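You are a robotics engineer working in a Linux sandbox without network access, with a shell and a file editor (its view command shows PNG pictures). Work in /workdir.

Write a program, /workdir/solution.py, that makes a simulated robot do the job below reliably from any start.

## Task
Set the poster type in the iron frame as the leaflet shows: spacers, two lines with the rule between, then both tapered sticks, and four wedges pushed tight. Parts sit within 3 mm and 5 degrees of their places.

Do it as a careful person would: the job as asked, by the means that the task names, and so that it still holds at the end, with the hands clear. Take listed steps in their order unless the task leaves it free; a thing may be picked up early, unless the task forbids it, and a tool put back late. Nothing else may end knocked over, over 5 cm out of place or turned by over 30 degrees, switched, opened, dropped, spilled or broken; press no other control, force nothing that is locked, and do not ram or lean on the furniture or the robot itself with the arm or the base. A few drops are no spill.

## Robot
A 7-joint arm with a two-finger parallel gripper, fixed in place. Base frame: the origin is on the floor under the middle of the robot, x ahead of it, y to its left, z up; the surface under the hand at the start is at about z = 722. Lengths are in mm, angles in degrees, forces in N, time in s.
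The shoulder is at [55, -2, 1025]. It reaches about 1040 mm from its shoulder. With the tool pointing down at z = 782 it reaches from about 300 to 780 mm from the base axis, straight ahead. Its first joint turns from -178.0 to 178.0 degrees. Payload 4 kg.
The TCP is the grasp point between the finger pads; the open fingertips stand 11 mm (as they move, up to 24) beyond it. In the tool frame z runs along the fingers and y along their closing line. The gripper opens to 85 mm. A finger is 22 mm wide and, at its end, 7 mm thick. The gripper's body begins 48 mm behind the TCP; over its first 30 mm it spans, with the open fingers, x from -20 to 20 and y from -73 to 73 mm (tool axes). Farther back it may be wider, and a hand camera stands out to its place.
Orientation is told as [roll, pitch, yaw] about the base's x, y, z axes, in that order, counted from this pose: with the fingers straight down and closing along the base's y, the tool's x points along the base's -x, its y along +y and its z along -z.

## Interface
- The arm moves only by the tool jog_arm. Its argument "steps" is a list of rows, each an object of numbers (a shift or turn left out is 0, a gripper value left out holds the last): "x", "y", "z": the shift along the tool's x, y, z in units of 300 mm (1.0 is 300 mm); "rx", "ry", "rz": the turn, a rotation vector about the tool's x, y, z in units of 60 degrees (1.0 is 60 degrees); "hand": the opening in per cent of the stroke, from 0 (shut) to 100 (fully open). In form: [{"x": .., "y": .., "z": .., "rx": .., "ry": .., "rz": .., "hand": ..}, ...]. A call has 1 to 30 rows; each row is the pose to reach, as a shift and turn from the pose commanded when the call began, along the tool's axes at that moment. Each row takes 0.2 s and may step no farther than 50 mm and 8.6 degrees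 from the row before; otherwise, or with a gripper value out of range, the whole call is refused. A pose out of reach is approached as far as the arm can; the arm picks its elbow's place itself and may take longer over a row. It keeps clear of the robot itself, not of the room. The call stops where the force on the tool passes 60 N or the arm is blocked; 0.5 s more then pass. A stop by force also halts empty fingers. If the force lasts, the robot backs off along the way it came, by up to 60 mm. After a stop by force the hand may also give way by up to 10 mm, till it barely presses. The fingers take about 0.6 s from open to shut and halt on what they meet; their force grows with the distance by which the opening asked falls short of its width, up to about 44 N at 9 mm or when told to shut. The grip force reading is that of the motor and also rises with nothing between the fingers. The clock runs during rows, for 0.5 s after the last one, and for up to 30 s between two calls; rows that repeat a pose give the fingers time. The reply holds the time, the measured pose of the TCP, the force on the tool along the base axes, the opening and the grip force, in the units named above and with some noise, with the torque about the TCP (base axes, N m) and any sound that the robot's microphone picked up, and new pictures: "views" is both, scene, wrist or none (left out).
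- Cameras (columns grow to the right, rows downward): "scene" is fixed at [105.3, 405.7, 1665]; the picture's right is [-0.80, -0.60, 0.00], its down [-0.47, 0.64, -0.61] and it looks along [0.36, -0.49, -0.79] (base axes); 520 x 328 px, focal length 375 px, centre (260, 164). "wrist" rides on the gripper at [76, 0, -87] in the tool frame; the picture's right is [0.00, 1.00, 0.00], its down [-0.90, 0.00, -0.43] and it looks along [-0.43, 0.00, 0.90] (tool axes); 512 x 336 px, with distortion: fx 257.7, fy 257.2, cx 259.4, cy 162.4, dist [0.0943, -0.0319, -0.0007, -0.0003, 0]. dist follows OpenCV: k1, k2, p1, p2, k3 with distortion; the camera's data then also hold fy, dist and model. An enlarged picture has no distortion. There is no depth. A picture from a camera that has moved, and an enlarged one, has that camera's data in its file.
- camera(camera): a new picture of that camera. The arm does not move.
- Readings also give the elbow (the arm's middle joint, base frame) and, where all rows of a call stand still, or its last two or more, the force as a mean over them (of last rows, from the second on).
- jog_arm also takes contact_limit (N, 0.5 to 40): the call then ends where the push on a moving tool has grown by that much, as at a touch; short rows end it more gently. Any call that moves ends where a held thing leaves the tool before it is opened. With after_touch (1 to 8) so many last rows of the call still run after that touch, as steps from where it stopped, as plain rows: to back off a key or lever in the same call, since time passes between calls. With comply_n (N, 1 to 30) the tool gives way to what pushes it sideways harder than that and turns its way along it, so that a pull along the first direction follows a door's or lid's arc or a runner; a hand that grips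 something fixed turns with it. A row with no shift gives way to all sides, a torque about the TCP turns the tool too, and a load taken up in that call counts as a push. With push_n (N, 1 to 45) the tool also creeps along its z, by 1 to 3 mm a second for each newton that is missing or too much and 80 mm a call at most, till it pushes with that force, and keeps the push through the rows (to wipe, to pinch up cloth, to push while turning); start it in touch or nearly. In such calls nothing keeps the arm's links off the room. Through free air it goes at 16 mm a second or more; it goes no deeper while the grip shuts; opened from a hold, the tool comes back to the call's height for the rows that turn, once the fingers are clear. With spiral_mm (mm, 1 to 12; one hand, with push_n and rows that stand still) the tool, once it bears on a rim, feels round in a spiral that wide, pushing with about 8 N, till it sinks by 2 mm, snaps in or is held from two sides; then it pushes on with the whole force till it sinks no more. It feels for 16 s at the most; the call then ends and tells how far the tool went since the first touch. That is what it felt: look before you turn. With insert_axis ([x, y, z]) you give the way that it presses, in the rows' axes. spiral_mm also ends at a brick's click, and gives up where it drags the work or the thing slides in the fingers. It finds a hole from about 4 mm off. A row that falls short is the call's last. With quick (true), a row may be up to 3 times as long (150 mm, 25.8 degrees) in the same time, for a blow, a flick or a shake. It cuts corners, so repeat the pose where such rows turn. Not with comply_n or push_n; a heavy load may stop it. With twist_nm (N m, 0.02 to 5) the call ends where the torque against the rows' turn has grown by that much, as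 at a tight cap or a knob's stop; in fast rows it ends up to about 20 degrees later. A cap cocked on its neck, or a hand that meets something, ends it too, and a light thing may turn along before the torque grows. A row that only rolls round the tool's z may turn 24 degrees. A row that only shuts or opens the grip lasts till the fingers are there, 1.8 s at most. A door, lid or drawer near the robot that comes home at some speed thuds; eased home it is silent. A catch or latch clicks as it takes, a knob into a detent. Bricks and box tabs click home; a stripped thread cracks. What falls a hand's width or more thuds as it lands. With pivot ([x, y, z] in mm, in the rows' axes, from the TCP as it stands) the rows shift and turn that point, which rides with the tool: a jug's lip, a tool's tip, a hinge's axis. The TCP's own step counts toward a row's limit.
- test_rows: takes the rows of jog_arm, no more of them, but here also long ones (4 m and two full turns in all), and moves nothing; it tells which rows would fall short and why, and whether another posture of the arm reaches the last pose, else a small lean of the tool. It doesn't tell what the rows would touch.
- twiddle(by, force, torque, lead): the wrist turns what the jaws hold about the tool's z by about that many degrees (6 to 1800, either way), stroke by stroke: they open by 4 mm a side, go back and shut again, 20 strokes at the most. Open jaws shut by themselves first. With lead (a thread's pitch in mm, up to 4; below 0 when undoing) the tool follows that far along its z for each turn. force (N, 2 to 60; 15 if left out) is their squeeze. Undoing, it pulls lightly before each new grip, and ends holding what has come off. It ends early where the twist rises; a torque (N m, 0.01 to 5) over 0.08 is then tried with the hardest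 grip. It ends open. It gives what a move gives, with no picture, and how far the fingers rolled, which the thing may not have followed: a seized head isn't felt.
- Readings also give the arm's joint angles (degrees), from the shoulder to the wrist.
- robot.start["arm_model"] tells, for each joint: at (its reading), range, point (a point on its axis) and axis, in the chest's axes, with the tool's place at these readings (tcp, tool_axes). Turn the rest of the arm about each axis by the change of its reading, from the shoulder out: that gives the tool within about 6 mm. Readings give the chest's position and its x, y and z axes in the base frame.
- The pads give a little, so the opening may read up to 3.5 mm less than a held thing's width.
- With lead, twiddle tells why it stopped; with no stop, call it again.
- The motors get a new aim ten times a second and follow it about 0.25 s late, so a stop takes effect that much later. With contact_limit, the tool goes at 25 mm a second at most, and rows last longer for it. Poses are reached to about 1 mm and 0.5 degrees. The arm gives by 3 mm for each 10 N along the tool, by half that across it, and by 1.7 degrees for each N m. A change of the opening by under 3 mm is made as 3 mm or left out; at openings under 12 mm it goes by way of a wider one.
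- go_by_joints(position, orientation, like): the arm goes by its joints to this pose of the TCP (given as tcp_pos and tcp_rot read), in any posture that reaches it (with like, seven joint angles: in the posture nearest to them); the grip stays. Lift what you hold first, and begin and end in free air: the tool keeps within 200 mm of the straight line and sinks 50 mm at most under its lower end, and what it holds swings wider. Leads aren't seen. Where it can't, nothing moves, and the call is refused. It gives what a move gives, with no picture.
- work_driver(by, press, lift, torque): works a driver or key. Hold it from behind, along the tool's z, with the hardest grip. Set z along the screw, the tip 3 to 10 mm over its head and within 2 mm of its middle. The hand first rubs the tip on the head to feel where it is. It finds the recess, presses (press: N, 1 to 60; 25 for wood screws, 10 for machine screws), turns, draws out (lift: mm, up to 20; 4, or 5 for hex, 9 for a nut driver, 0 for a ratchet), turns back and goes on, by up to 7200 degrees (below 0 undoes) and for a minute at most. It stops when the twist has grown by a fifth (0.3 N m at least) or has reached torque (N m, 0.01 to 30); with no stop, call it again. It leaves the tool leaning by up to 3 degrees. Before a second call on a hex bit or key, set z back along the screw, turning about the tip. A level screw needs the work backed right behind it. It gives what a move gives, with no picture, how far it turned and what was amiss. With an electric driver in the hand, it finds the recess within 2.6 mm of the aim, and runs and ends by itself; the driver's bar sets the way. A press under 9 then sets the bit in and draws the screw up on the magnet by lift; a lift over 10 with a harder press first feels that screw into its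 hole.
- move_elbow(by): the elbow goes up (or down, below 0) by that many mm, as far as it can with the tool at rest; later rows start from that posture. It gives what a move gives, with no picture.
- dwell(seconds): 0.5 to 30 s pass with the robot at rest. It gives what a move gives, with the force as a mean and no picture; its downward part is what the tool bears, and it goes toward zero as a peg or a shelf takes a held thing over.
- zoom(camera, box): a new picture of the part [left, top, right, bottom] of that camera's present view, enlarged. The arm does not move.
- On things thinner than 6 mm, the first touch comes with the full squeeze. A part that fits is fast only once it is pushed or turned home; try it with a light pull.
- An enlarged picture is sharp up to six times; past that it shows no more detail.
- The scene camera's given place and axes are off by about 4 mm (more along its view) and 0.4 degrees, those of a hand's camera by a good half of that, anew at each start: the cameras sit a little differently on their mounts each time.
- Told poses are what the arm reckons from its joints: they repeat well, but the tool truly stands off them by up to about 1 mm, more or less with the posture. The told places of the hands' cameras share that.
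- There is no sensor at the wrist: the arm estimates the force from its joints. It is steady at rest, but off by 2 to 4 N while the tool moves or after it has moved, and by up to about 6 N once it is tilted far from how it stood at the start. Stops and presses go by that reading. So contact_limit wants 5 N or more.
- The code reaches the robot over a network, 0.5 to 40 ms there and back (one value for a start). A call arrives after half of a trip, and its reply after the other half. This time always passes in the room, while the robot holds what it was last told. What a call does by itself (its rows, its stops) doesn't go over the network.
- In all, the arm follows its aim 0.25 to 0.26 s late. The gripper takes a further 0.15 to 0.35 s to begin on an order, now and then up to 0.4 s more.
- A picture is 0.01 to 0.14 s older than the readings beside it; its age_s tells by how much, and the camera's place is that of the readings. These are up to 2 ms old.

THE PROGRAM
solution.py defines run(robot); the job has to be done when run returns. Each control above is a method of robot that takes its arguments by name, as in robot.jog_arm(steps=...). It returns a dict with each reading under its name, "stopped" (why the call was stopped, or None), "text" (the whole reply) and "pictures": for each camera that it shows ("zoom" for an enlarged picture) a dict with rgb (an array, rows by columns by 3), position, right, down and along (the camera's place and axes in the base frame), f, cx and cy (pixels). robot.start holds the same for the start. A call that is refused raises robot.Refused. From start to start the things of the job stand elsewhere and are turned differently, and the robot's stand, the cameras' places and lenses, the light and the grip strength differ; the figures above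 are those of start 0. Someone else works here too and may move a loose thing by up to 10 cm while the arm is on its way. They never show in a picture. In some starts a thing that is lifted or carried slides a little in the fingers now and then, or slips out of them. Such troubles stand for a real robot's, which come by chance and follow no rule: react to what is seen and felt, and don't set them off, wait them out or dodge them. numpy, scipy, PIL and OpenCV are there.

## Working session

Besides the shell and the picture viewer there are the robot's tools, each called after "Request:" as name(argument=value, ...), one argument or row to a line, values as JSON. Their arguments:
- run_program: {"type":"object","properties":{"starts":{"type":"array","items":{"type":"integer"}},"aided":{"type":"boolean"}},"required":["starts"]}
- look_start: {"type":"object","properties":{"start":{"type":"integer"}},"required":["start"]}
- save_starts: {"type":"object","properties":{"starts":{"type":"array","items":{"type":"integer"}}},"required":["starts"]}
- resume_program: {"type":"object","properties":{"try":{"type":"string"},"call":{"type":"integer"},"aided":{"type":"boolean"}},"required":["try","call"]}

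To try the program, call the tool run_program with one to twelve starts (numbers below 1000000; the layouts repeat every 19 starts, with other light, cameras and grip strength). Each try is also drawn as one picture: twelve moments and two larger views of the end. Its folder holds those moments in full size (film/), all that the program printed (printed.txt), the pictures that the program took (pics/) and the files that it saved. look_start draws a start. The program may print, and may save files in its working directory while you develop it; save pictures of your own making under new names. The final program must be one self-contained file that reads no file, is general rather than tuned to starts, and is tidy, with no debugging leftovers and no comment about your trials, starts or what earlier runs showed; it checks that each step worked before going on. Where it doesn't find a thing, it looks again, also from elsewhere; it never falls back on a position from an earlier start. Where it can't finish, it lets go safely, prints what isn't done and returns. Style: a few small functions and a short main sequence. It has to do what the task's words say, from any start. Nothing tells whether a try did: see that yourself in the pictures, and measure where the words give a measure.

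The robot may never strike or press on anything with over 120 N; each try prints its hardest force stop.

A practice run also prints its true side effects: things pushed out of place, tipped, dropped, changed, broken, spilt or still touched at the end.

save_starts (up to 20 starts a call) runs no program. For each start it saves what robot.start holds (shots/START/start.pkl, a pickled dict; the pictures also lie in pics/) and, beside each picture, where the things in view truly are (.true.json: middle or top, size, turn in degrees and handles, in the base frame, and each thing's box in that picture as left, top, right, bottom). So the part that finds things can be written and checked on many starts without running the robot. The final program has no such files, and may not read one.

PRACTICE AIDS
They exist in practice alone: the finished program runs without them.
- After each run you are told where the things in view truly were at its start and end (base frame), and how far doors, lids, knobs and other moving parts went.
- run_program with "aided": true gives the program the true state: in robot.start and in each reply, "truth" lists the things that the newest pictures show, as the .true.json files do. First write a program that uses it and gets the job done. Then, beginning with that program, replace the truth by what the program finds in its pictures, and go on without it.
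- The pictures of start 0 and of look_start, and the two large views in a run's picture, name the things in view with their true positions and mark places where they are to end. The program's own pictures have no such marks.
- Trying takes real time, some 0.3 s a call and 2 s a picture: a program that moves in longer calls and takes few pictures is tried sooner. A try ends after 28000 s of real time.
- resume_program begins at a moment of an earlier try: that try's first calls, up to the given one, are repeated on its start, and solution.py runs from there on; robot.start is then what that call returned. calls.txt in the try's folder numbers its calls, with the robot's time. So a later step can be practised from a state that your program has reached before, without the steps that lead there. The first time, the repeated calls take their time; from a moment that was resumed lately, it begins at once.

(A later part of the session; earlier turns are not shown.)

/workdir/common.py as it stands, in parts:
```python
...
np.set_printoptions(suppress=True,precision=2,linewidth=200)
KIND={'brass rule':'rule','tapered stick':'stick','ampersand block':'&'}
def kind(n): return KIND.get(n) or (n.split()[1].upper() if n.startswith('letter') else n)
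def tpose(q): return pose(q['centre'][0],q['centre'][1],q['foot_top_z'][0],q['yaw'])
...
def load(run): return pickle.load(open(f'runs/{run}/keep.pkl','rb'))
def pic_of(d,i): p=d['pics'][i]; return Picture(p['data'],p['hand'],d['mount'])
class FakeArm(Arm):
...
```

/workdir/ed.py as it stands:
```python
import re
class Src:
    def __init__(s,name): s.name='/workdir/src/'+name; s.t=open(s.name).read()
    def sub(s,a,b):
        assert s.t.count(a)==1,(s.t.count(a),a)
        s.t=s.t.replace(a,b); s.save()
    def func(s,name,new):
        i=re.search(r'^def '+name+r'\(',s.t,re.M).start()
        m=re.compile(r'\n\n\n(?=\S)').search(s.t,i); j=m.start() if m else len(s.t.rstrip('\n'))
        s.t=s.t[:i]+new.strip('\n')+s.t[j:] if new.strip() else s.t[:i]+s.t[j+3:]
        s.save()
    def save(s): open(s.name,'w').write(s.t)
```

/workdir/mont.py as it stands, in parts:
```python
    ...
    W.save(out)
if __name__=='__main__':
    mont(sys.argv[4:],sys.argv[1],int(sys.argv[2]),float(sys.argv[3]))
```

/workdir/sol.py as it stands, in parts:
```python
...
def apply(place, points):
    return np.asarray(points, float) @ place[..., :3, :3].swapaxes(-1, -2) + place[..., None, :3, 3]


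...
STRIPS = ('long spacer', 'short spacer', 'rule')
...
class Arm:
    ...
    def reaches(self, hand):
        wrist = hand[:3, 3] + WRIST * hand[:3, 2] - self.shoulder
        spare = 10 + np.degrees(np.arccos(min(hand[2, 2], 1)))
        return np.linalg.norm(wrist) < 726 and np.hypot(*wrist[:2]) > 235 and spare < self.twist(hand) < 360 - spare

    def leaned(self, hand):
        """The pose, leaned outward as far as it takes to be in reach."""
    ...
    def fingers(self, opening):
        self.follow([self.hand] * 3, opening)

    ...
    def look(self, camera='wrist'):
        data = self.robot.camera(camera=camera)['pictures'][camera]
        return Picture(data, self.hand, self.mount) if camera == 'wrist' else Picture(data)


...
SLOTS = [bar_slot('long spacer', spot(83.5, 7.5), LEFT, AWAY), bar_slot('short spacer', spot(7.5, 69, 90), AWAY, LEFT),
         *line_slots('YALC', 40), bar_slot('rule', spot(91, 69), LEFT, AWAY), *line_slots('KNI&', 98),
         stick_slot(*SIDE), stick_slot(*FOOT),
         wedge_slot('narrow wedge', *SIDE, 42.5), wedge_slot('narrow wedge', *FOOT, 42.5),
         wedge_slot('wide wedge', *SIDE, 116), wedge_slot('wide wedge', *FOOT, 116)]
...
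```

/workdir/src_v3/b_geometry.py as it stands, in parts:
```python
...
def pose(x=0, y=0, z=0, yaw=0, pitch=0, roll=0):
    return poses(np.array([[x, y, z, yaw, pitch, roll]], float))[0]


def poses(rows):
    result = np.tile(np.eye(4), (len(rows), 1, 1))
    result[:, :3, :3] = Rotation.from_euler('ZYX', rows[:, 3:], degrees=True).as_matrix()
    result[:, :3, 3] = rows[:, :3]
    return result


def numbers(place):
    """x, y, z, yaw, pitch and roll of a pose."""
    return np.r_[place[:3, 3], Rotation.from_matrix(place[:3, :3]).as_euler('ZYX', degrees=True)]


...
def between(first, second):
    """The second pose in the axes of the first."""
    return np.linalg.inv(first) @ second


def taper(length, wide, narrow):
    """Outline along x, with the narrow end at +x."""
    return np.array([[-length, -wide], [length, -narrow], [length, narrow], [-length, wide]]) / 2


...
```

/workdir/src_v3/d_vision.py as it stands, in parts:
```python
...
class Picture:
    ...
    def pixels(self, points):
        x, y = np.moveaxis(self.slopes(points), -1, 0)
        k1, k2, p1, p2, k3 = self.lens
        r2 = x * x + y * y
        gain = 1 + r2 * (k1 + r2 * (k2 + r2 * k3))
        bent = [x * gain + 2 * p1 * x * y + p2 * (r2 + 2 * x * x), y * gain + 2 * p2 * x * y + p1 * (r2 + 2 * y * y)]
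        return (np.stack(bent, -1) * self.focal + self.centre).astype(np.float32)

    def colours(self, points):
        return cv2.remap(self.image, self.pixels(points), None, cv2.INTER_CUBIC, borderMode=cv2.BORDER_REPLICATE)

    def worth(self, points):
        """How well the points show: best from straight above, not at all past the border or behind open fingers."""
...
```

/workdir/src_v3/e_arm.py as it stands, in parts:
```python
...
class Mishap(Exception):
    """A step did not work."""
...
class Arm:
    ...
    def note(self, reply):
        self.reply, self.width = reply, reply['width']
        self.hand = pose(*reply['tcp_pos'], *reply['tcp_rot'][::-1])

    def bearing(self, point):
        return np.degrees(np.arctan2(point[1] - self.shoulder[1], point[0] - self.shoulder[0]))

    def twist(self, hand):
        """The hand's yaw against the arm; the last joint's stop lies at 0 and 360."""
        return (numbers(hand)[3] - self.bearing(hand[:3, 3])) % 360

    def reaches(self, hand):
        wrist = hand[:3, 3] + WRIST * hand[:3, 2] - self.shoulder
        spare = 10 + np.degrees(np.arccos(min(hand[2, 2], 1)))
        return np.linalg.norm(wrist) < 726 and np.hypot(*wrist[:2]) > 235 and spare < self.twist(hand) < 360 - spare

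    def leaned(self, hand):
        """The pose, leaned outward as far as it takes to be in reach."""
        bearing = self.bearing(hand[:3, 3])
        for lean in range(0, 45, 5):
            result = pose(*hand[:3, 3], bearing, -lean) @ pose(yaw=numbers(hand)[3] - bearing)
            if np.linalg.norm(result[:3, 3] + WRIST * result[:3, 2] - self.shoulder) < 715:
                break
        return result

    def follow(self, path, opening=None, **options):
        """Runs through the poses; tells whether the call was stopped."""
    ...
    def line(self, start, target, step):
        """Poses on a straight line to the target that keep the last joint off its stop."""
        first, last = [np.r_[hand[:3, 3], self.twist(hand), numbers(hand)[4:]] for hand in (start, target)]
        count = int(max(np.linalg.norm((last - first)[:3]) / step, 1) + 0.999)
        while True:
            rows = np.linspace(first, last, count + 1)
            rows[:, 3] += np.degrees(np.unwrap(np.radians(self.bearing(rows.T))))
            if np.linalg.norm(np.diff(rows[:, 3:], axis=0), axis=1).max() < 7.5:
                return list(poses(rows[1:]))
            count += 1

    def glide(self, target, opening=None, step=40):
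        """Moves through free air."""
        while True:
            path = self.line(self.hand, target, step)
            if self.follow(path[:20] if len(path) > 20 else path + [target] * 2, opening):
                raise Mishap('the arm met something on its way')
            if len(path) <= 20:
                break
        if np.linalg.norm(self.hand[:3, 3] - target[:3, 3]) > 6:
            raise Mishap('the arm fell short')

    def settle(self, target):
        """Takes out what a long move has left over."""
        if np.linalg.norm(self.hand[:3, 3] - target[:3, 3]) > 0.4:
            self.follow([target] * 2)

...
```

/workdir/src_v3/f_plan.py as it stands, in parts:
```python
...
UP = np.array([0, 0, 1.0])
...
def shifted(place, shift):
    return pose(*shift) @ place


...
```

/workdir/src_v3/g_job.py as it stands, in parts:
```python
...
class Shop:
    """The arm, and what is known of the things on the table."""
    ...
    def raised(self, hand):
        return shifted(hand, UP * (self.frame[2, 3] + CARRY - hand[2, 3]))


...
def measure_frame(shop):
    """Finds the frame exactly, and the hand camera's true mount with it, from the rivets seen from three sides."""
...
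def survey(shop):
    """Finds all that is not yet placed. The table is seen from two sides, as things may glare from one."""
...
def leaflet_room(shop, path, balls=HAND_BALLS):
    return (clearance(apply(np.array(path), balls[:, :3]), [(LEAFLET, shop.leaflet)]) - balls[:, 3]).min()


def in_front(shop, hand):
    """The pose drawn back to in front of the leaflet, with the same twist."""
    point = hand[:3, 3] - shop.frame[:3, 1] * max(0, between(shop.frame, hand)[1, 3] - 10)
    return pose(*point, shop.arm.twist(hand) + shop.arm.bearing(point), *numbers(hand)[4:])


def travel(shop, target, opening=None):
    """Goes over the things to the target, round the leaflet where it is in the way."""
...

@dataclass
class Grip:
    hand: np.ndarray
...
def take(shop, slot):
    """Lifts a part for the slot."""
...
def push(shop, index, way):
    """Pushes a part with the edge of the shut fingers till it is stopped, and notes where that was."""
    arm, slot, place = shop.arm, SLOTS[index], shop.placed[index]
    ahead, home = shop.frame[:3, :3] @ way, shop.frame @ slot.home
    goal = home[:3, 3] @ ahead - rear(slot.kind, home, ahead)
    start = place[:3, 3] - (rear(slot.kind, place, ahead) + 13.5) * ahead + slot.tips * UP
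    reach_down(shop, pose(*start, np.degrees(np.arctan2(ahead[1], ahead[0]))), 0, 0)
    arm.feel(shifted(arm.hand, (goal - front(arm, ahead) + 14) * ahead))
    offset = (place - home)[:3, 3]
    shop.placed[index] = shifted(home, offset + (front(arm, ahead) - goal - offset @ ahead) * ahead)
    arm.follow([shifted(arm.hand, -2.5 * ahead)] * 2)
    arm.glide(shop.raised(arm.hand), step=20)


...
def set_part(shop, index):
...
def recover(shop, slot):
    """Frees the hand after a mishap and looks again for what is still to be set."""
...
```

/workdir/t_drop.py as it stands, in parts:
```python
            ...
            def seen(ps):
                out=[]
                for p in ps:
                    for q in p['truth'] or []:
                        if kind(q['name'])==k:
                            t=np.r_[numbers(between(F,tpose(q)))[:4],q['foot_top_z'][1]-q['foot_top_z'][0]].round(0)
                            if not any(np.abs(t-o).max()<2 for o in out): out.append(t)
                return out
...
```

```bash
cd /workdir && python - <<'E'
from ed import *
g=Src('b_geometry.py')
g.sub('''def taper(''','''def heading(place):
    """The yaw that is left of a pose once its lean is undone."""
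    return np.degrees(np.arctan2(place[1, 0] - place[0, 1], place[0, 0] + place[1, 1]))


def lean(place):
    """The turn about a level axis that takes the upright to a pose's z, as a rotation vector."""
    return Rotation.from_matrix((place @ pose(yaw=-heading(place)))[:3, :3]).as_rotvec(degrees=True)


def tilt(place):
    return np.degrees(np.arccos(np.clip(place[2, 2], -1, 1)))


def taper(''')
a=Src('e_arm.py')
a.sub("return (numbers(hand)[3] - self.bearing(hand[:3, 3])) % 360","return (heading(hand) - self.bearing(hand[:3, 3])) % 360")
a.sub("spare = 10 + np.degrees(np.arccos(min(hand[2, 2], 1)))","spare = 10 + tilt(hand)")
a.sub('''        for lean in range(0, 45, 5):
            result = pose(*hand[:3, 3], bearing, -lean) @ pose(yaw=numbers(hand)[3] - bearing)''','''        for angle in range(0, 45, 5):
            result = pose(*hand[:3, 3], bearing, -angle) @ pose(yaw=heading(hand) - bearing)''')
a.sub("self.twist(hand), numbers(hand)[4:]]","self.twist(hand), lean(hand)[:2]]")
a.sub('''                return list(poses(rows[1:]))
            count += 1
''','''                break
            count += 1
        path = poses(rows[1:] * [1, 1, 1, 1, 0, 0])
        path[:, :3, :3] = Rotation.from_rotvec(np.c_[rows[1:, 4:], np.zeros(count)], True).as_matrix() @ path[:, :3, :3]
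        return list(path)
''')
i=a.t.index('    def glide('); j=a.t.index('    def settle(')
a.t=a.t[:i]+'''    def glide(self, target, opening=None, step=40):
        """Moves through free air, in stages between which the elbow is kept up."""
        for _ in range(12):
            if abs(self.reply['joint angles'][2]) > 30:
                self.note(self.robot.move_elbow(by=200))
            path = self.line(self.hand, target, step)
            if self.follow(path[:12] if len(path) > 14 else path + [target] * 2, opening):
                raise Mishap(self.reply['stopped'])
            if len(path) <= 14 and np.linalg.norm(self.hand[:3, 3] - target[:3, 3]) < 6:
                return
        raise Mishap('the arm fell short')

'''+a.t[j:]; a.save()
j=Src('g_job.py')
j.sub('''    point = hand[:3, 3] - shop.frame[:3, 1] * max(0, between(shop.frame, hand)[1, 3] - 10)
    return pose(*point, shop.arm.twist(hand) + shop.arm.bearing(point), *numbers(hand)[4:])''','''    point = hand[:3, 3] - shop.frame[:3, 1] * max(0, between(shop.frame, hand)[1, 3] - 10)
    return pose(*point, shop.arm.bearing(point) - shop.arm.bearing(hand[:3, 3])) @ shifted(hand, -hand[:3, 3])''')
j.sub("+ 13.5) * ahead + slot.tips * UP","+ 13.5) * ahead + (slot.tips if way is slot.push else 13.5) * UP")
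E
./build.sh; cat > t_line.py <<'E'
from common import *
a=FakeArm()
s=pose(500,300,900,40,-20,10); t=pose(600,-200,800,200,30,-5)
p=a.line(s,t,40); print(len(p),np.abs(p[-1]-t).max(), max(np.degrees(Rotation.from_matrix((np.linalg.inv(x)@y)[:3,:3]).magnitude()) for x,y in zip([s]+p,p)))
E
python t_line.py; grep -n "fell short\|out of\|sound\|heard" runs/017_start105/log.txt runs/017_start108/log.txt | head -8 | cut -c1-260
```

```text
23 2.220446049250313e-16 7.589086544322908
runs/017_start105/log.txt:49:  #39 t=51 jog_20  [369.    5.5 249.  -51.3  -5.2   6.4] F [-1.0, -1.4, -0.7] w 84.6 0.0 j3 -0.1 j7 80.8 e 1189  out of reach, approached as far as the arm can=row 8 (row 8: joint 4 at its end (1 is at the shoulder); short by 1.0 m
runs/017_start105/log.txt:50:  #40 t=52 jog_20  [368.4   3.6 249.1 -54.7  -4.7   6.4] F [0.1, 0.9, -1.2] w 84.6 0.1 j3 -0.1 j7 77.4 e 1189  out of reach, approached as far as the arm can=row 1 (row 1: joint 4 at its end (1 is at the shoulder); short by 1.0 mm 
runs/017_start105/log.txt:51:! survey Mishap('the arm fell short')
runs/017_start108/log.txt:173:    #125 t=235 jog_20  [-89.8 -19.   71.  -32.2   0.3  -0.1] F [-0.9, 2.9, -1.4] w 50.0 20.8 j3 -97.1 j7 175.2 e 1073  out of reach, approached as far as the arm can=row 17 (row 17: joint 7 at its end (1 is at the shoulder); short
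runs/017_start108/log.txt:174:    #126 t=236 jog_7  [-88.8 -18.   70.7 -32.3   0.3   0. ] F [-1.6, 2.7, -0.7] w 50.0 20.7 j3 -106.4 j7 175.0 e 1032  out of reach, approached as far as the arm can=row 1 (row 1: joint 7 at its end (1 is at the shoulder); short b
runs/017_start108/log.txt:175:  ! put_in Mishap('the arm fell short')
runs/017_start108/log.txt:176:! set_part Mishap('the arm fell short')
runs/017_start108/log.txt:191:    #135 t=256 jog_17  [-313.2   19.1  223.2  -24.9   13.4   14.9] F [-0.9, 0.1, -0.7] w 85.2 0.0 j3 -94.7 j7 175.8 e 1169  out of reach, approached as far as the arm can=row 11 (row 11: joint 7 at its end (1 is at the shoulder); 
```

```bash
cd /workdir && python - <<'E'
from ed import *
j=Src('g_job.py')
j.sub('''@dataclass
class Grip:''','''def look_round(shop, point):
    """Pictures of a place from three sides."""
    arm, pictures = shop.arm, []
    for twist in sorted((60, 180, 300), reverse=arm.twist(arm.hand) > 180):
        for back in range(0, 200, 25):
            x, y, _ = point - back * shop.frame[:3, 1]
            hand = arm.leaned(pose(x, y, shop.frame[2, 3] + 170, arm.bearing((x, y)) + twist))
            if arm.reaches(hand) and leaflet_room(shop, [hand]) > 20:
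                travel(shop, hand, 85)
                pictures.append(arm.look())
                break
    return pictures


@dataclass
class Grip:''')
E
./build.sh
cat > body_drop.py <<'E'
def run(robot):
    shop=Shop(robot); arm=shop.arm
    measure_frame(shop); survey(shop)
    rng=np.random.default_rng(int(abs(shop.frame[0,3])*1000))
    first=7 if rng.random()<0.3 else 0
    for i in range(first):
        try: set_part(shop,i)
        except Mishap as m: print(i,m); recover(shop,SLOTS[i]); first=i; break
    todo=[i for i in range(first,17)]
    order=[i for i in todo if SLOTS[i].kind in STRIPS+('stick',)]; rest=[i for i in todo if i not in order]; rng.shuffle(rest); rng.shuffle(order)
    order=(order+rest[:7]); rng.shuffle(order); dropped=[]
    for i in order:
        slot=SLOTS[i]
        try:
            take(shop,slot)
            mode=rng.choice(['edge','part','free'],p=[.55,.3,.15])
            if mode=='part':
                c=[p for k,p in shop.loose+[(0,p) for p in shop.placed.values()] if between(shop.frame,p)[1,3]<60 and np.hypot(*p[:2,3])<650]
                pt=c[rng.integers(len(c))][:3,3]+np.r_[rng.uniform(-25,25,2),0]
            elif mode=='edge':
                u=rng.uniform(-1,1); o=rng.uniform(-25,35); s=rng.choice([-1,1])
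                pt=apply(shop.frame,[[s*(113+o),u*90,0] if rng.random()<.7 else [u*120,-91-o,0]])[0]
            else: pt=apply(shop.frame,[[rng.choice([-1,1])*rng.uniform(200,330),rng.uniform(-100,50),0]])[0]
            hand=shop.raised(pose(*pt,arm.bearing(pt)+rng.uniform(60,300)))
            if rng.random()<.6 or mode=='free':
                d=shop.frame[:3,0]*rng.choice([-1,1])+shop.frame[:3,1]*rng.uniform(-.4,.4); d/=np.linalg.norm(d)
                travel(shop,shifted(hand,-50*d)); arm.follow(arm.line(arm.hand,shifted(hand,70*d),40),shop.load.width+8)
            else:
                travel(shop,hand); arm.fingers(shop.load.width+8)
            shop.load=None
            arm.glide(shifted(arm.hand,60*UP),85)
            _S['stack'].append('drop %s|%s'%(slot.kind,list(map(float,pt))))
            look_round(shop,pt); _S['stack'].pop()
            T=[q for q in _PICS[-1]['truth']+_PICS[-2]['truth'] if q['name'].split()[0].lower() in ('letter','ampersand') and q['name'].split()[-2][0].upper()==slot.kind.replace('&','A') or slot.kind in q['name']]
            q=min(T,key=lambda q:np.linalg.norm(q['centre'][:2]-pt[:2]),default=None)
            if q:
                print(slot.kind[:6],mode[0],q['tilt'],int(q['foot_top_z'][0]-722),int(np.linalg.norm(q['centre'][:2]-pt[:2])),end='; ')
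                shop.placed[100+i]=pose(*q['centre'][:2],q['centre'][2]-10,q['yaw']); SLOTS.extend([None]*(120-len(SLOTS))); SLOTS[100+i]=slot
        except Mishap as m:
            print('!',slot.kind,str(m)[:20],end='; '); shop.load=None; arm.glide(shop.raised(arm.hand),85)
E
cat > dev.sh <<'E'
#!/bin/bash
./build.sh; cat sol.py $1 src/z_debug.py > solution.py; python -c "import solution"
E
chmod +x dev.sh; ./dev.sh body_drop.py
```

```text
(no output)
```

Request:
run_program(
  starts=[112,113,114,115,116,117],
  aided=true,
)

```text
start 112: the program ran to its end; ended at 548 s after 318 calls; force stops 0; side effects: none; picture: runs/018_start112/film.png
truly, at the start (base frame, mm): long spacer middle [631.0, -263.0, 731.0], turned -64.0 degrees; short spacer middle [361.0, 238.0, 731.0], turned 51.0 degrees; letter c block middle [458.0, 332.0, 734.0], turned -7.0 degrees; letter l block middle [526.0, 426.0, 734.0], turned 2.0 degrees; letter a block middle [629.0, 331.0, 734.0], turned -70.0 degrees; letter y block middle [749.0, 415.0, 734.0], turned 87.0 degrees; ampersand block middle [593.0, 502.0, 734.0], turned -79.0 degrees; letter i block middle [295.0, 397.0, 734.0], turned 166.0 degrees; letter n block middle [339.0, 76.0, 734.0], turned -146.0 degrees; letter k block middle [386.0, 406.0, 734.0], turned 169.0 degrees; brass rule middle [562.0, -211.0, 734.0], turned -93.0 degrees; tapered stick middle [517.0, -245.0, 731.0], turned -92.0 degrees; tapered stick middle [445.0, -224.0, 731.0], turned 88.0 degrees; wide wedge middle [344.0, -87.0, 731.0], turned 28.0 degrees; wide wedge middle [335.0, -211.0, 731.0], turned -38.0 degrees; narrow wedge middle [390.0, -270.0, 731.0], turned 96.0 degrees
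truly, at the end (base frame, mm): long spacer middle [527.0, 116.0, 760.0], turned -5.0 degrees; short spacer middle [286.0, 400.0, 733.0], turned 56.0 degrees; letter c block middle [458.0, 332.0, 734.0], turned -7.0 degrees; letter l block middle [536.0, 356.0, 734.0], turned -42.0 degrees; letter a block middle [412.0, 318.0, 743.0], turned -2.0 degrees; letter y block middle [551.0, 233.0, 742.0], turned -93.0 degrees; ampersand block middle [588.0, 287.0, 747.0], turned 119.0 degrees; letter i block middle [306.0, 390.0, 734.0], turned 146.0 degrees; letter n block middle [335.0, 78.0, 734.0], turned -153.0 degrees; letter k block middle [386.0, 406.0, 734.0], turned 169.0 degrees; brass rule middle [381.0, 35.0, 751.0], turned 4.0 degrees; tapered stick middle [595.0, -102.0, 758.0], turned 84.0 degrees; tapered stick middle [365.0, 134.0, 731.0], turned -80.0 degrees; wide wedge middle [343.0, -23.0, 732.0], turned 27.0 degrees; wide wedge middle [546.0, -64.0, 768.0], turned 62.0 degrees; narrow wedge middle [390.0, -270.0, 731.0], turned 96.0 degrees
! wide wedge the grip missed; L f 0 0 18; stick e 90 -11 31; stick e 20 0 31; long s e 90 24 23; & e 90 0 123; narrow f 0 0 72; A p 90 0 56; short  p 45 -1 14; Y e 90 0 64; wide w e 0 36 8; rule e 91 0 25; calls 318 pics 71 real 807

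start 113: the program ran to its end; ended at 538 s after 315 calls; force stops 0; side effects: forme spacer side on the floor; forme type y on the floor; picture: runs/018_start113/film.png
truly, at the start (base frame, mm): long spacer middle [711.0, 295.0, 731.0], turned -62.0 degrees; short spacer middle [218.0, 510.0, 731.0], turned -35.0 degrees; letter c block middle [133.0, 429.0, 734.0], turned 31.0 degrees; letter l block middle [200.0, 629.0, 734.0], turned -28.0 degrees; letter a block middle [109.0, 530.0, 734.0], turned -133.0 degrees; letter y block middle [280.0, 302.0, 734.0], turned -103.0 degrees; ampersand block middle [339.0, 616.0, 734.0], turned -127.0 degrees; letter i block middle [414.0, 806.0, 734.0], turned -137.0 degrees; letter n block middle [127.0, 778.0, 734.0], turned -141.0 degrees; letter k block middle [13.0, 543.0, 734.0], turned -140.0 degrees; brass rule middle [662.0, 270.0, 734.0], turned -45.0 degrees; tapered stick middle [620.0, 233.0, 731.0], turned -45.0 degrees; tapered stick middle [598.0, 175.0, 731.0], turned 135.0 degrees; wide wedge middle [443.0, 206.0, 731.0], turned 38.0 degrees; wide wedge middle [403.0, 151.0, 731.0], turned 32.0 degrees; narrow wedge middle [501.0, 159.0, 731.0], turned 55.0 degrees
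truly, at the end (base frame, mm): long spacer middle [219.0, 579.0, 748.0], turned 124.0 degrees; short spacer middle [75.0, 459.0, 7.0], turned -130.0 degrees; letter c block middle [537.0, 185.0, 741.0], turned 2.0 degrees; letter l block middle [99.0, 532.0, 757.0], turned 6.0 degrees; letter a block middle [109.0, 530.0, 734.0], turned -133.0 degrees; letter y block middle [570.0, -952.0, 12.0], turned -146.0 degrees; ampersand block middle [339.0, 616.0, 734.0], turned -127.0 degrees; letter i block middle [414.0, 806.0, 734.0], turned -137.0 degrees; letter n block middle [127.0, 778.0, 734.0], turned -141.0 degrees; letter k block middle [185.0, 555.0, 734.0], turned -34.0 degrees; brass rule middle [542.0, 320.0, 751.0], turned -41.0 degrees; tapered stick middle [587.0, 371.0, 757.0], turned -22.0 degrees; tapered stick middle [285.0, 508.0, 731.0], turned -126.0 degrees; wide wedge middle [267.0, 521.0, 736.0], turned 56.0 degrees; wide wedge middle [337.0, 457.0, 762.0], turned 118.0 degrees; narrow wedge middle [496.0, 158.0, 732.0], turned 46.0 degrees
L p 0 23 15; wide w e 90 -3 42; stick e 94 21 26; K f 153 -1 63; wide w e 19 24 12; long s p 91 0 48; narrow p 0 0 506; Y p 0 -722 1117; short  p 90 -722 51; C p 32 -1 40; stick e 20 -1 15; rule p 89 0 13; calls 315 pics 73 real 763

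start 114: the program ran to its end; ended at 537 s after 310 calls; force stops 0; side effects: none; picture: runs/018_start114/film.png
truly, at the start (base frame, mm): long spacer middle [644.0, -394.0, 731.0], turned -95.0 degrees; short spacer middle [367.0, -129.0, 731.0], turned 92.0 degrees; letter c block middle [555.0, 174.0, 734.0], turned -90.0 degrees; letter l block middle [296.0, -255.0, 734.0], turned -16.0 degrees; letter a block middle [392.0, 121.0, 734.0], turned -137.0 degrees; letter y block middle [497.0, 58.0, 734.0], turned 147.0 degrees; ampersand block middle [747.0, 206.0, 734.0], turned -106.0 degrees; letter i block middle [286.0, 132.0, 734.0], turned 136.0 degrees; letter n block middle [573.0, 324.0, 734.0], turned 29.0 degrees; letter k block middle [786.0, 46.0, 734.0], turned 40.0 degrees; brass rule middle [572.0, -455.0, 734.0], turned -89.0 degrees; tapered stick middle [519.0, -433.0, 731.0], turned -100.0 degrees; tapered stick middle [447.0, -395.0, 731.0], turned 98.0 degrees; wide wedge middle [321.0, -327.0, 731.0], turned -9.0 degrees; wide wedge middle [361.0, -389.0, 731.0], turned -22.0 degrees; narrow wedge middle [361.0, -456.0, 731.0], turned -13.0 degrees
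truly, at the end (base frame, mm): long spacer middle [547.0, 8.0, 754.0], turned 97.0 degrees; short spacer middle [524.0, -58.0, 753.0], turned 180.0 degrees; letter c block middle [513.0, -100.0, 758.0], turned 54.0 degrees; letter l block middle [546.0, -442.0, 734.0], turned -11.0 degrees; letter a block middle [515.0, -404.0, 753.0], turned 166.0 degrees; letter y block middle [597.0, 68.0, 734.0], turned -153.0 degrees; ampersand block middle [747.0, 206.0, 734.0], turned -106.0 degrees; letter i block middle [286.0, 132.0, 734.0], turned 136.0 degrees; letter n block middle [507.0, 128.0, 734.0], turned -137.0 degrees; letter k block middle [495.0, -328.0, 740.0], turned -19.0 degrees; brass rule middle [464.0, -370.0, 726.0], turned -86.0 degrees; tapered stick middle [518.0, -432.0, 732.0], turned -103.0 degrees; tapered stick middle [471.0, -255.0, 767.0], turned 138.0 degrees; wide wedge middle [519.0, 1.0, 744.0], turned 90.0 degrees; wide wedge middle [361.0, -389.0, 731.0], turned -22.0 degrees; narrow wedge middle [361.0, -456.0, 731.0], turned -13.0 degrees
L f 0 0 4; short  e 169 24 37; N p 180 0 35; K p 90 0 65; C p 90 24 68; rule f 90 0 62; long s e 90 0 16; stick e 90 25 14; wide w e 52 -1 15; ! stick a finger met somethi; Y e 180 0 84; A f 0 19 18; calls 310 pics 74 real 781

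start 115: the program ran to its end; ended at 701 s after 418 calls; force stops 0; side effects: none; picture: runs/018_start115/film.png
truly, at the start (base frame, mm): long spacer middle [599.0, -419.0, 731.0], turned -89.0 degrees; short spacer middle [423.0, 31.0, 731.0], turned -153.0 degrees; letter c block middle [561.0, 141.0, 734.0], turned -87.0 degrees; letter l block middle [555.0, 68.0, 734.0], turned -35.0 degrees; letter a block middle [326.0, -124.0, 734.0], turned -87.0 degrees; letter y block middle [423.0, 147.0, 734.0], turned -169.0 degrees; ampersand block middle [315.0, 155.0, 734.0], turned -28.0 degrees; letter i block middle [567.0, 285.0, 734.0], turned -2.0 degrees; letter n block middle [655.0, 253.0, 734.0], turned 135.0 degrees; letter k block middle [481.0, 290.0, 734.0], turned -164.0 degrees; brass rule middle [561.0, -404.0, 734.0], turned -84.0 degrees; tapered stick middle [510.0, -415.0, 731.0], turned -88.0 degrees; tapered stick middle [443.0, -447.0, 731.0], turned 95.0 degrees; wide wedge middle [360.0, -337.0, 731.0], turned 37.0 degrees; wide wedge middle [369.0, -411.0, 731.0], turned 28.0 degrees; narrow wedge middle [354.0, -472.0, 731.0], turned 8.0 degrees
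truly, at the end (base frame, mm): long spacer middle [587.0, -132.0, 755.0], turned -90.0 degrees; short spacer middle [526.0, -56.0, 756.0], turned 180.0 degrees; letter a block middle [555.0, -125.0, 758.0], turned -90.0 degrees; letter y block middle [555.0, -83.0, 758.0], turned -90.0 degrees; letter n block middle [451.0, 10.0, 744.0], turned -93.0 degrees; letter k block middle [481.0, 290.0, 734.0], turned -164.0 degrees; brass rule middle [526.0, -139.0, 758.0], turned -90.0 degrees; tapered stick middle [438.0, -219.0, 768.0], turned -46.0 degrees; tapered stick middle [482.0, -319.0, 751.0], turned -139.0 degrees; wide wedge middle [294.0, -313.0, 732.0], turned 37.0 degrees; wide wedge middle [426.0, 71.0, 732.0], turned 121.0 degrees; narrow wedge middle [442.0, -452.0, 731.0], turned -45.0 degrees; leaflet middle [762.0, -192.0, 855.0], turned -98.0 degrees
stick e 22 -3 27; stick e 0 36 14; narrow e 180 24 69; N e 36 -1 42; ! wide wedge the grip missed; & p 11 42 9; narrow p 180 24 228; I p 90 47 22; wide w f 0 0 5; calls 418 pics 80 real 1019

start 116: the program ran to its end; ended at 531 s after 308 calls; force stops 0; side effects: none; picture: runs/018_start116/film.png
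truly, at the start (base frame, mm): long spacer middle [773.0, 285.0, 731.0], turned -46.0 degrees; short spacer middle [352.0, 220.0, 731.0], turned -34.0 degrees; letter c block middle [252.0, 313.0, 734.0], turned -89.0 degrees; letter l block middle [369.0, 623.0, 734.0], turned -172.0 degrees; letter a block middle [334.0, 526.0, 734.0], turned 118.0 degrees; letter y block middle [462.0, 727.0, 734.0], turned 98.0 degrees; ampersand block middle [158.0, 482.0, 734.0], turned 7.0 degrees; letter i block middle [194.0, 586.0, 734.0], turned 47.0 degrees; letter n block middle [254.0, 436.0, 734.0], turned 62.0 degrees; letter k block middle [153.0, 722.0, 734.0], turned 48.0 degrees; brass rule middle [723.0, 234.0, 734.0], turned -49.0 degrees; tapered stick middle [679.0, 192.0, 731.0], turned -33.0 degrees; tapered stick middle [674.0, 92.0, 731.0], turned 142.0 degrees; wide wedge middle [491.0, 125.0, 731.0], turned 77.0 degrees; wide wedge middle [577.0, 79.0, 731.0], turned 21.0 degrees; narrow wedge middle [764.0, 103.0, 731.0], turned 13.0 degrees
truly, at the end (base frame, mm): 
A e 33 -1 63; wide w p 3 23 8; rule e 90 0 30; narrow e 0 0 364; narrow e 90 21 17; long s e 22 -1 25; calls 308 pics 73 real 805

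start 117: the program ran to its end; ended at 526 s after 309 calls; force stops 0; side effects: none; picture: runs/018_start117/film.png
truly, at the start (base frame, mm): long spacer middle [645.0, 269.0, 731.0], turned -45.0 degrees; short spacer middle [103.0, 483.0, 731.0], turned -50.0 degrees; letter c block middle [130.0, 787.0, 734.0], turned 34.0 degrees; letter l block middle [-2.0, 530.0, 734.0], turned -33.0 degrees; letter a block middle [183.0, 338.0, 734.0], turned 146.0 degrees; letter y block middle [257.0, 838.0, 734.0], turned -76.0 degrees; ampersand block middle [146.0, 567.0, 734.0], turned 161.0 degrees; letter i block middle [283.0, 649.0, 734.0], turned 40.0 degrees; letter n block middle [304.0, 214.0, 734.0], turned 79.0 degrees; letter k block middle [179.0, 663.0, 734.0], turned 92.0 degrees; brass rule middle [601.0, 264.0, 734.0], turned -39.0 degrees; tapered stick middle [583.0, 209.0, 731.0], turned -43.0 degrees; tapered stick middle [557.0, 149.0, 731.0], turned 138.0 degrees; wide wedge middle [401.0, 120.0, 731.0], turned -137.0 degrees; wide wedge middle [437.0, 72.0, 731.0], turned 34.0 degrees; narrow wedge middle [503.0, 59.0, 731.0], turned 65.0 degrees
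truly, at the end (base frame, mm): long spacer middle [43.0, 530.0, 732.0], turned 82.0 degrees; short spacer middle [487.0, 276.0, 755.0], turned 129.0 degrees; letter c block middle [543.0, 189.0, 741.0], turned 58.0 degrees; letter l block middle [140.0, 565.0, 757.0], turned -54.0 degrees; letter a block middle [104.0, 478.0, 734.0], turned -65.0 degrees; letter y block middle [512.0, 165.0, 734.0], turned 42.0 degrees; ampersand block middle [147.0, 568.0, 734.0], turned 160.0 degrees; letter i block middle [323.0, 429.0, 756.0], turned -23.0 degrees; letter n block middle [186.0, 507.0, 745.0], turned -22.0 degrees; letter k block middle [188.0, 676.0, 734.0], turned 81.0 degrees; brass rule middle [161.0, 632.0, 738.0], turned -41.0 degrees; tapered stick middle [347.0, 425.0, 773.0], turned 107.0 degrees; tapered stick middle [309.0, 273.0, 731.0], turned 133.0 degrees; wide wedge middle [401.0, 120.0, 731.0], turned -137.0 degrees; wide wedge middle [213.0, 588.0, 732.0], turned 126.0 degrees; narrow wedge middle [503.0, 59.0, 731.0], turned 65.0 degrees
C p 90 0 50; wide w f 0 0 11; A p 90 0 36; L f 0 23 6; stick e 180 0 48; N p 90 0 61; short  e 32 3 5; rule p 88 0 58; Y f 0 0 39; I e 90 24 37; long s p 0 0 11; stick e 98 24 37; calls 309 pics 73 real 798
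```

```bash
cd /workdir && cat mont.py && cat > t_dropset.py <<'E'
from common import *
def cases():
    out=[]
    for run in sorted(glob.glob('runs/018_*')):
        d=load(run[5:]); groups={}
        for i,p in enumerate(d['pics']):
            s=[x for x in p['stack'] if x.startswith('drop')]
            if s: groups.setdefault(s[0],[]).append(i)
        for s,ids in groups.items():
            k,pt=s[5:].split('|'); pt=np.array(eval(pt))
            T=[q for i in ids for q in d['pics'][i]['truth'] if kind(q['name'])==k]
            q=min(T,key=lambda q:np.linalg.norm(q['centre'][:2]-pt[:2]),default=None)
            out.append(dict(run=run[5:],kind=k,pt=pt,ids=ids,q=q,d=d))
    return out
if __name__=='__main__':
    C=cases(); ims=[]
    for n,c in enumerate(C):
        q=c['q']
        if q is None or q['tilt']<5 or q['centre'][2]<700: continue
        ps=[pic_of(c['d'],i) for i in c['ids']]; p=max(ps,key=lambda p:p.worth(np.array(q['centre'])))
        u=p.pixels(np.array(q['centre'],float)).astype(int); im=cv2.copyMakeBorder(c['d']['pics'][c['ids'][ps.index(p)]]['data']['rgb'],80,80,80,80,0)
        if not(0<=u[0]<512 and 0<=u[1]<336): continue
        im=cv2.resize(im[u[1]+15:u[1]+145,u[0]+15:u[0]+145],(195,195),interpolation=cv2.INTER_CUBIC); cv2.putText(im,f"{n} {c['kind'][:8]} {q['tilt']}",(2,12),0,.45,(255,255,0),1); ims.append(im)
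    while len(ims)%8: ims.append(0*ims[0])
    cv2.imwrite('v/a.png',np.vstack([np.hstack(ims[i:i+8]) for i in range(0,len(ims),8)])[...,::-1]); print(len(C),len(ims))
E
python t_dropset.py; grep -c move runs/018_start112/log.txt; grep -B1 -A1 " move" runs/018_start112/log.txt | head -12 | cut -c1-170
```

```text
import sys
from PIL import Image
def mont(files,out,cols=2,scale=1.0):
    ims=[Image.open(f).convert('RGB') if isinstance(f,str) else Image.fromarray(f) for f in files]
    w=max(m.width for m in ims); h=max(m.height for m in ims)
    rows=(len(ims)+cols-1)//cols
    W=Image.new('RGB',(w*cols,h*rows))
    for i,m in enumerate(ims): W.paste(m,((i%cols)*w,(i//cols)*h))
    if scale!=1: W=W.resize((int(W.width*scale),int(W.height*scale)),Image.LANCZOS)
    W.save(out)
if __name__=='__main__':
    mont(sys.argv[4:],sys.argv[1],int(sys.argv[2]),float(sys.argv[3]))
66 48
32
  #12 pic 4
  #13 t=25 move0  [512.8  -9.8 966.   89.8   0.1  -0.1] F [1.0, -2.0, 1.4] w 85.0 0.0 j3 13.8 j7 -83.2 e 1410  out of reach, approached as far as the arm can=row 1
  #14 t=29 jog_15  [391.1  48.4 830.3 180.   -0.1  -0.2] F [-0.29, -0.67, 0.79] w 85.0 0.1 j3 -8.8 j7 -14.7 e 1408 
--
> survey 
  #26 t=42 move0  [-57.6   0.6 220.   -0.3   0.3  -0.2] F [0.4, -1.2, 1.0] w 85.0 0.1 j3 -23.0 j7 67.1 e 1400  out of reach, approached as far as the arm can=row 1
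  #27 t=45 jog_13  [-470.5   19.6  249.1    0.5    7.1    6.7] F [0.68, -3.27, 1.07] w 85.0 0.1 j3 -19.9 j7 36.8 e 1274 
--
  #81 t=147 jog_12  [-297.1   38.2  170.    30.1    0.1   -0.1] F [1.6, -0.4, 0.5] w 85.0 0.1 j3 -31.8 j7 70.6 e 1301 
  #82 t=149 move0  [-297.2   38.3  169.9   29.8    0.2   -0.1] F [1.3, -1.2, 1.0] w 85.0 0.1 j3 -14.7 j7 78.2 e 1314  out of reach, approached as far as the arm can=row 1
  #83 t=150 jog_7  [-297.1   37.3  170.3   65.2    0.     0.2] F [-0.9, -1.01, -0.51] w 85.0 0.0 j3 -23.1 j7 109.5 e 1311 
--
```

View /workdir/v/a.png

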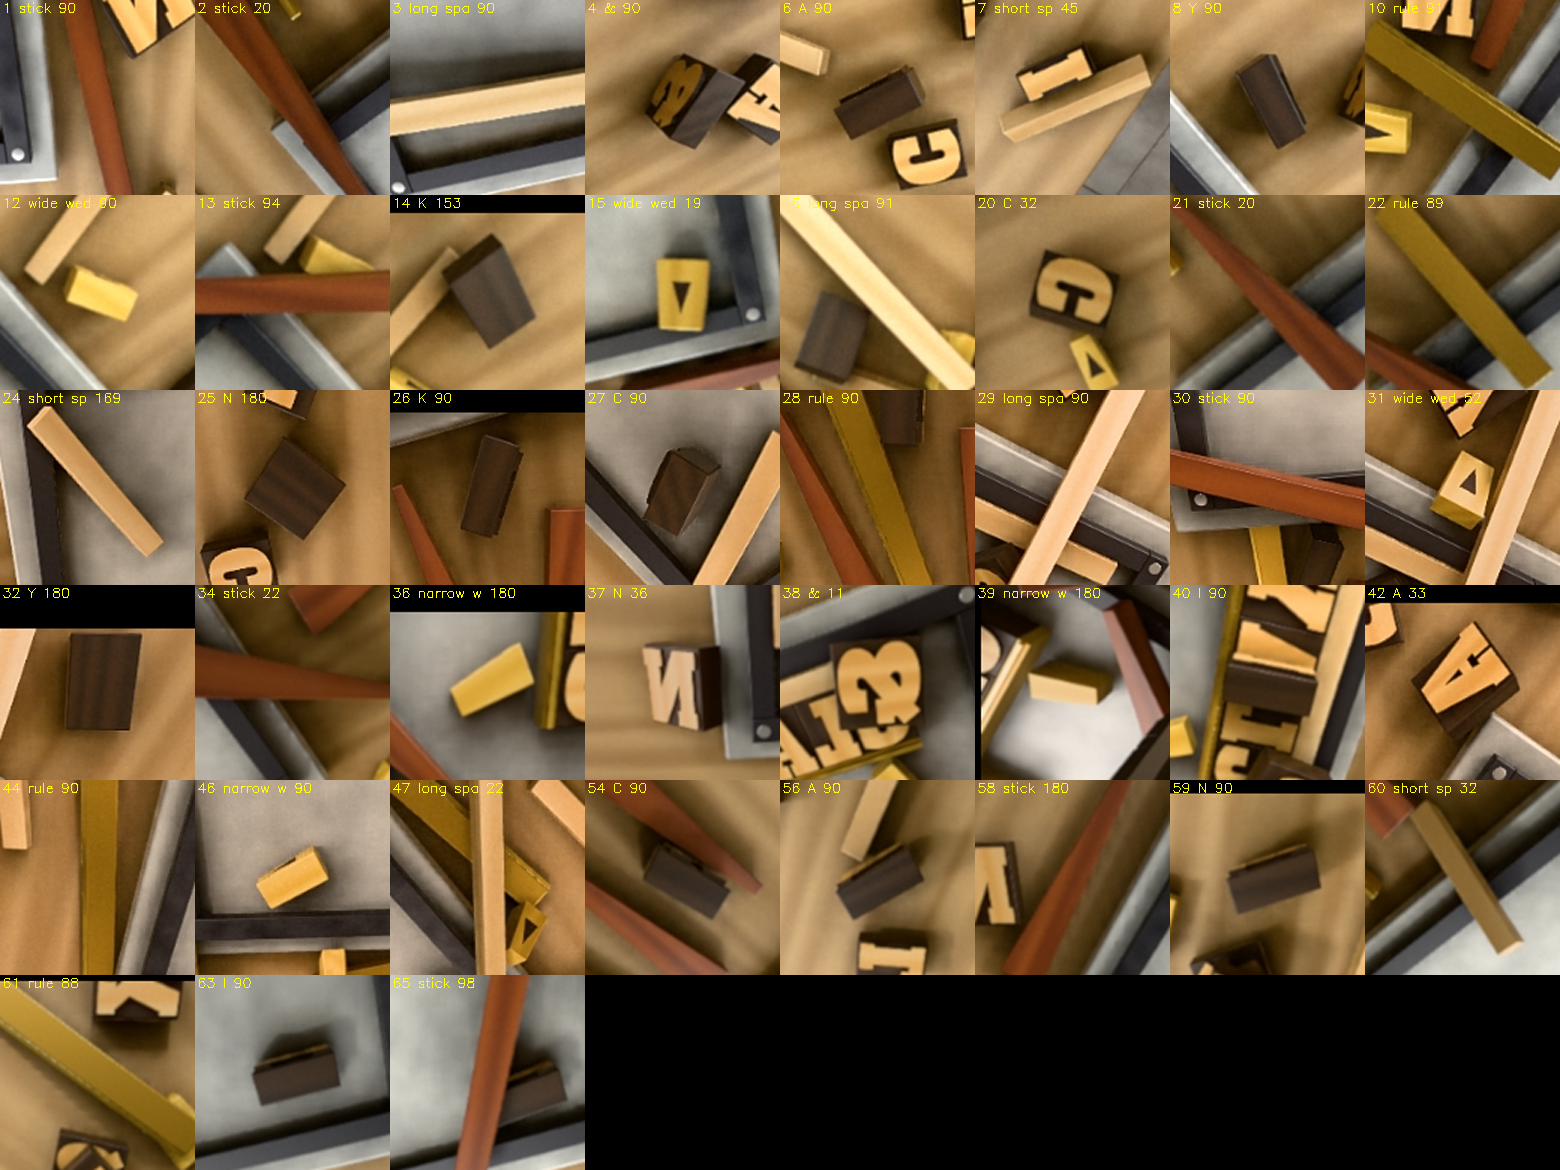

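```bash
cd /workdir && cat > t_c2.py <<'E'
from t_dropset import *
M=np.array([[1/3,1/3,1/3],[1,-1,0],[0,1,-1]]).T
def col(p,pt): return np.log(np.maximum(p.colours(np.array(pt,float)[None]),0)+20)[0]@M
C=cases(); R={}
for run in sorted({c['run'] for c in C}):
    d=[c for c in C if c['run']==run][0]['d']
    ids=[i for i,p in enumerate(d['pics']) if 'survey' in p['stack']][:14]; ps=[pic_of(d,i) for i in ids]
    loose=d['pics'][ids[-1]+1]['loose']; F=d['frame']; ref={}
    for k,P in loose+[('table',F@pose(-170,0,-43)),('floor',F@pose(0,0,-19)),('wall',F@pose(0,-91,-7))]:
        p=max(ps,key=lambda p:p.worth(P[:3,3]))
        if len(k)==1:
            pts=apply(P,[[x,y,22] for x in np.linspace(-9,9,9) for y in np.linspace(-22,22,20)]); c=col(p,pts); c=c[np.argsort(c[:,0])]; ref[k]=c[:18].mean(0); ref['glyph']=c[-40:].mean(0)
        else: ref[k]=col(p,apply(P,[[-15,0,19]]))[0]
    print(run,*[f'{k[:5]}{ref[k]}' for k in ('table','floor','wall','glyph','Y','long spacer','rule','stick','wide wedge')])
    for c in C:
        if c['run']!=run or c['q'] is None or c['q']['centre'][2]<700: continue
        if len(c['kind'])==1 and c['q']['tilt']<60 or 'wedge' in c['kind'] and c['q']['tilt']<60: continue
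        for i in c['ids']:
            p=pic_of(d,i); q=np.array(c['q']['centre'],float)
            if p.worth(q)>.1: R.setdefault('letter' if len(c['kind'])==1 else c['kind'].split()[-1],[]).append(col(p,[q])[0]-ref[c['kind']])
for k,v in R.items(): print(k,len(v),*np.percentile(v,[5,50,95],axis=0).T)
E
python t_c2.py
```

```text
018_start112 table[5.15 0.17 0.3 ] floor[ 5.35 -0.    0.03] wall[ 4.1   0.01 -0.08] glyph[5.28 0.21 0.43] Y[4.22 0.3  0.57] long [5.29 0.18 0.35] rule[4.55 0.22 0.98] stick[4.47 0.57 0.5 ] wide [5.17 0.19 0.73]
018_start113 table[5.14 0.19 0.34] floor[5.3  0.01 0.06] wall[ 4.09 -0.04 -0.06] glyph[5.27 0.22 0.48] Y[4.38 0.26 0.6 ] long [5.3  0.17 0.35] rule[4.7  0.22 0.97] stick[4.6  0.54 0.53] wide [5.24 0.18 0.73]
018_start114 table[4.73 0.28 0.5 ] floor[5.34 0.08 0.1 ] wall[4.07 0.15 0.1 ] glyph[5.16 0.29 0.5 ] Y[3.98 0.48 0.54] long [5.21 0.26 0.42] rule[4.33 0.34 1.26] stick[4.49 0.61 0.62] wide [5.21 0.25 0.64]
018_start115 table[5.02 0.2  0.36] floor[5.28 0.02 0.07] wall[4.07 0.07 0.01] glyph[5.22 0.22 0.43] Y[4.42 0.3  0.61] long [5.24 0.2  0.36] rule[4.75 0.22 0.87] stick[4.51 0.56 0.59] wide [5.15 0.21 0.74]
018_start116 table[5.03 0.27 0.4 ] floor[5.26 0.09 0.11] wall[4.07 0.13 0.08] glyph[5.25 0.29 0.47] Y[4.18 0.44 0.68] long [5.16 0.27 0.43] rule[4.61 0.3  1.03] stick[4.45 0.6  0.66] wide [5.21 0.25 0.69]
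018_start117 table[5.16 0.17 0.31] floor[5.34 0.   0.05] wall[ 4.11  0.01 -0.03] glyph[5.21 0.2  0.37] Y[4.37 0.24 0.38] long [5.31 0.17 0.32] rule[4.42 0.25 1.15] stick[4.55 0.55 0.57] wide [5.31 0.16 0.55]
stick 27 [-0.35 -0.17  0.04] [-0.07  0.01  0.05] [-0.24  0.    0.22]
spacer 24 [-0.44  0.01  0.15] [-0.05 -0.01  0.05] [-0.15 -0.01  0.18]
letter 38 [-0.46  0.06  0.4 ] [-0.21 -0.11  0.02] [-0.42 -0.2   0.01]
rule 15 [-0.24  0.02  0.99] [-0.12  0.02  0.03] [-0.92  0.03  0.28]
wedge 9 [-0.08 -0.03  0.07] [-0.02  0.02  0.09] [-0.19 -0.09  0.05]
```

```bash
cd /workdir && cat > t_g2.py <<'E'
from t_dropset import *
C=cases(); ims=[]
for n,z in ((61,5),(22,5),(10,5),(44,5),(6,5),(63,5)):
    c=C[n]; q=c['q']
    for i in c['ids'][:3]:
        p=pic_of(c['d'],i); ctr=np.array(q['centre'],float)
        u=p.pixels(ctr).astype(int); im=cv2.copyMakeBorder(c['d']['pics'][i]['data']['rgb'],80,80,80,80,0)
        u=np.clip(u,0,[511,335])
        ims.append(cv2.resize(im[u[1]+48:u[1]+112,u[0]+48:u[0]+112],(256,256),interpolation=cv2.INTER_CUBIC))
    while len(ims)%3: ims.append(0*ims[0])
for run in ('017_start100','017_start103','017_start107'):
    d=load(run); import re; log=open(f'runs/{run}/log.txt').read()
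    for pat in (r'approach  rule\n(?:.*\n)*?.*pic (\d+)',r'check_hold  rule\n.*pic (\d+)'):
        i=int(re.search(pat,log).group(1)); p=pic_of(d,i); q=[q for q in d['pics'][i]['truth'] if 'rule' in q['name']][0]
        u=p.pixels(apply(tpose(q),[[0,0,21]])[0]+(-50*p.hand[:3,0] if 'check' in pat else 0)).astype(int); im=cv2.copyMakeBorder(d['pics'][i]['data']['rgb'],80,80,80,80,0)
        ims.append(cv2.resize(im[u[1]+48:u[1]+112,u[0]+48:u[0]+112],(256,256),interpolation=cv2.INTER_CUBIC))
cv2.imwrite('v/a.png',np.vstack([np.hstack(ims[i:i+6]) for i in range(0,len(ims),6)])[...,::-1])
E
python t_g2.py
```

```text
(no output)
```

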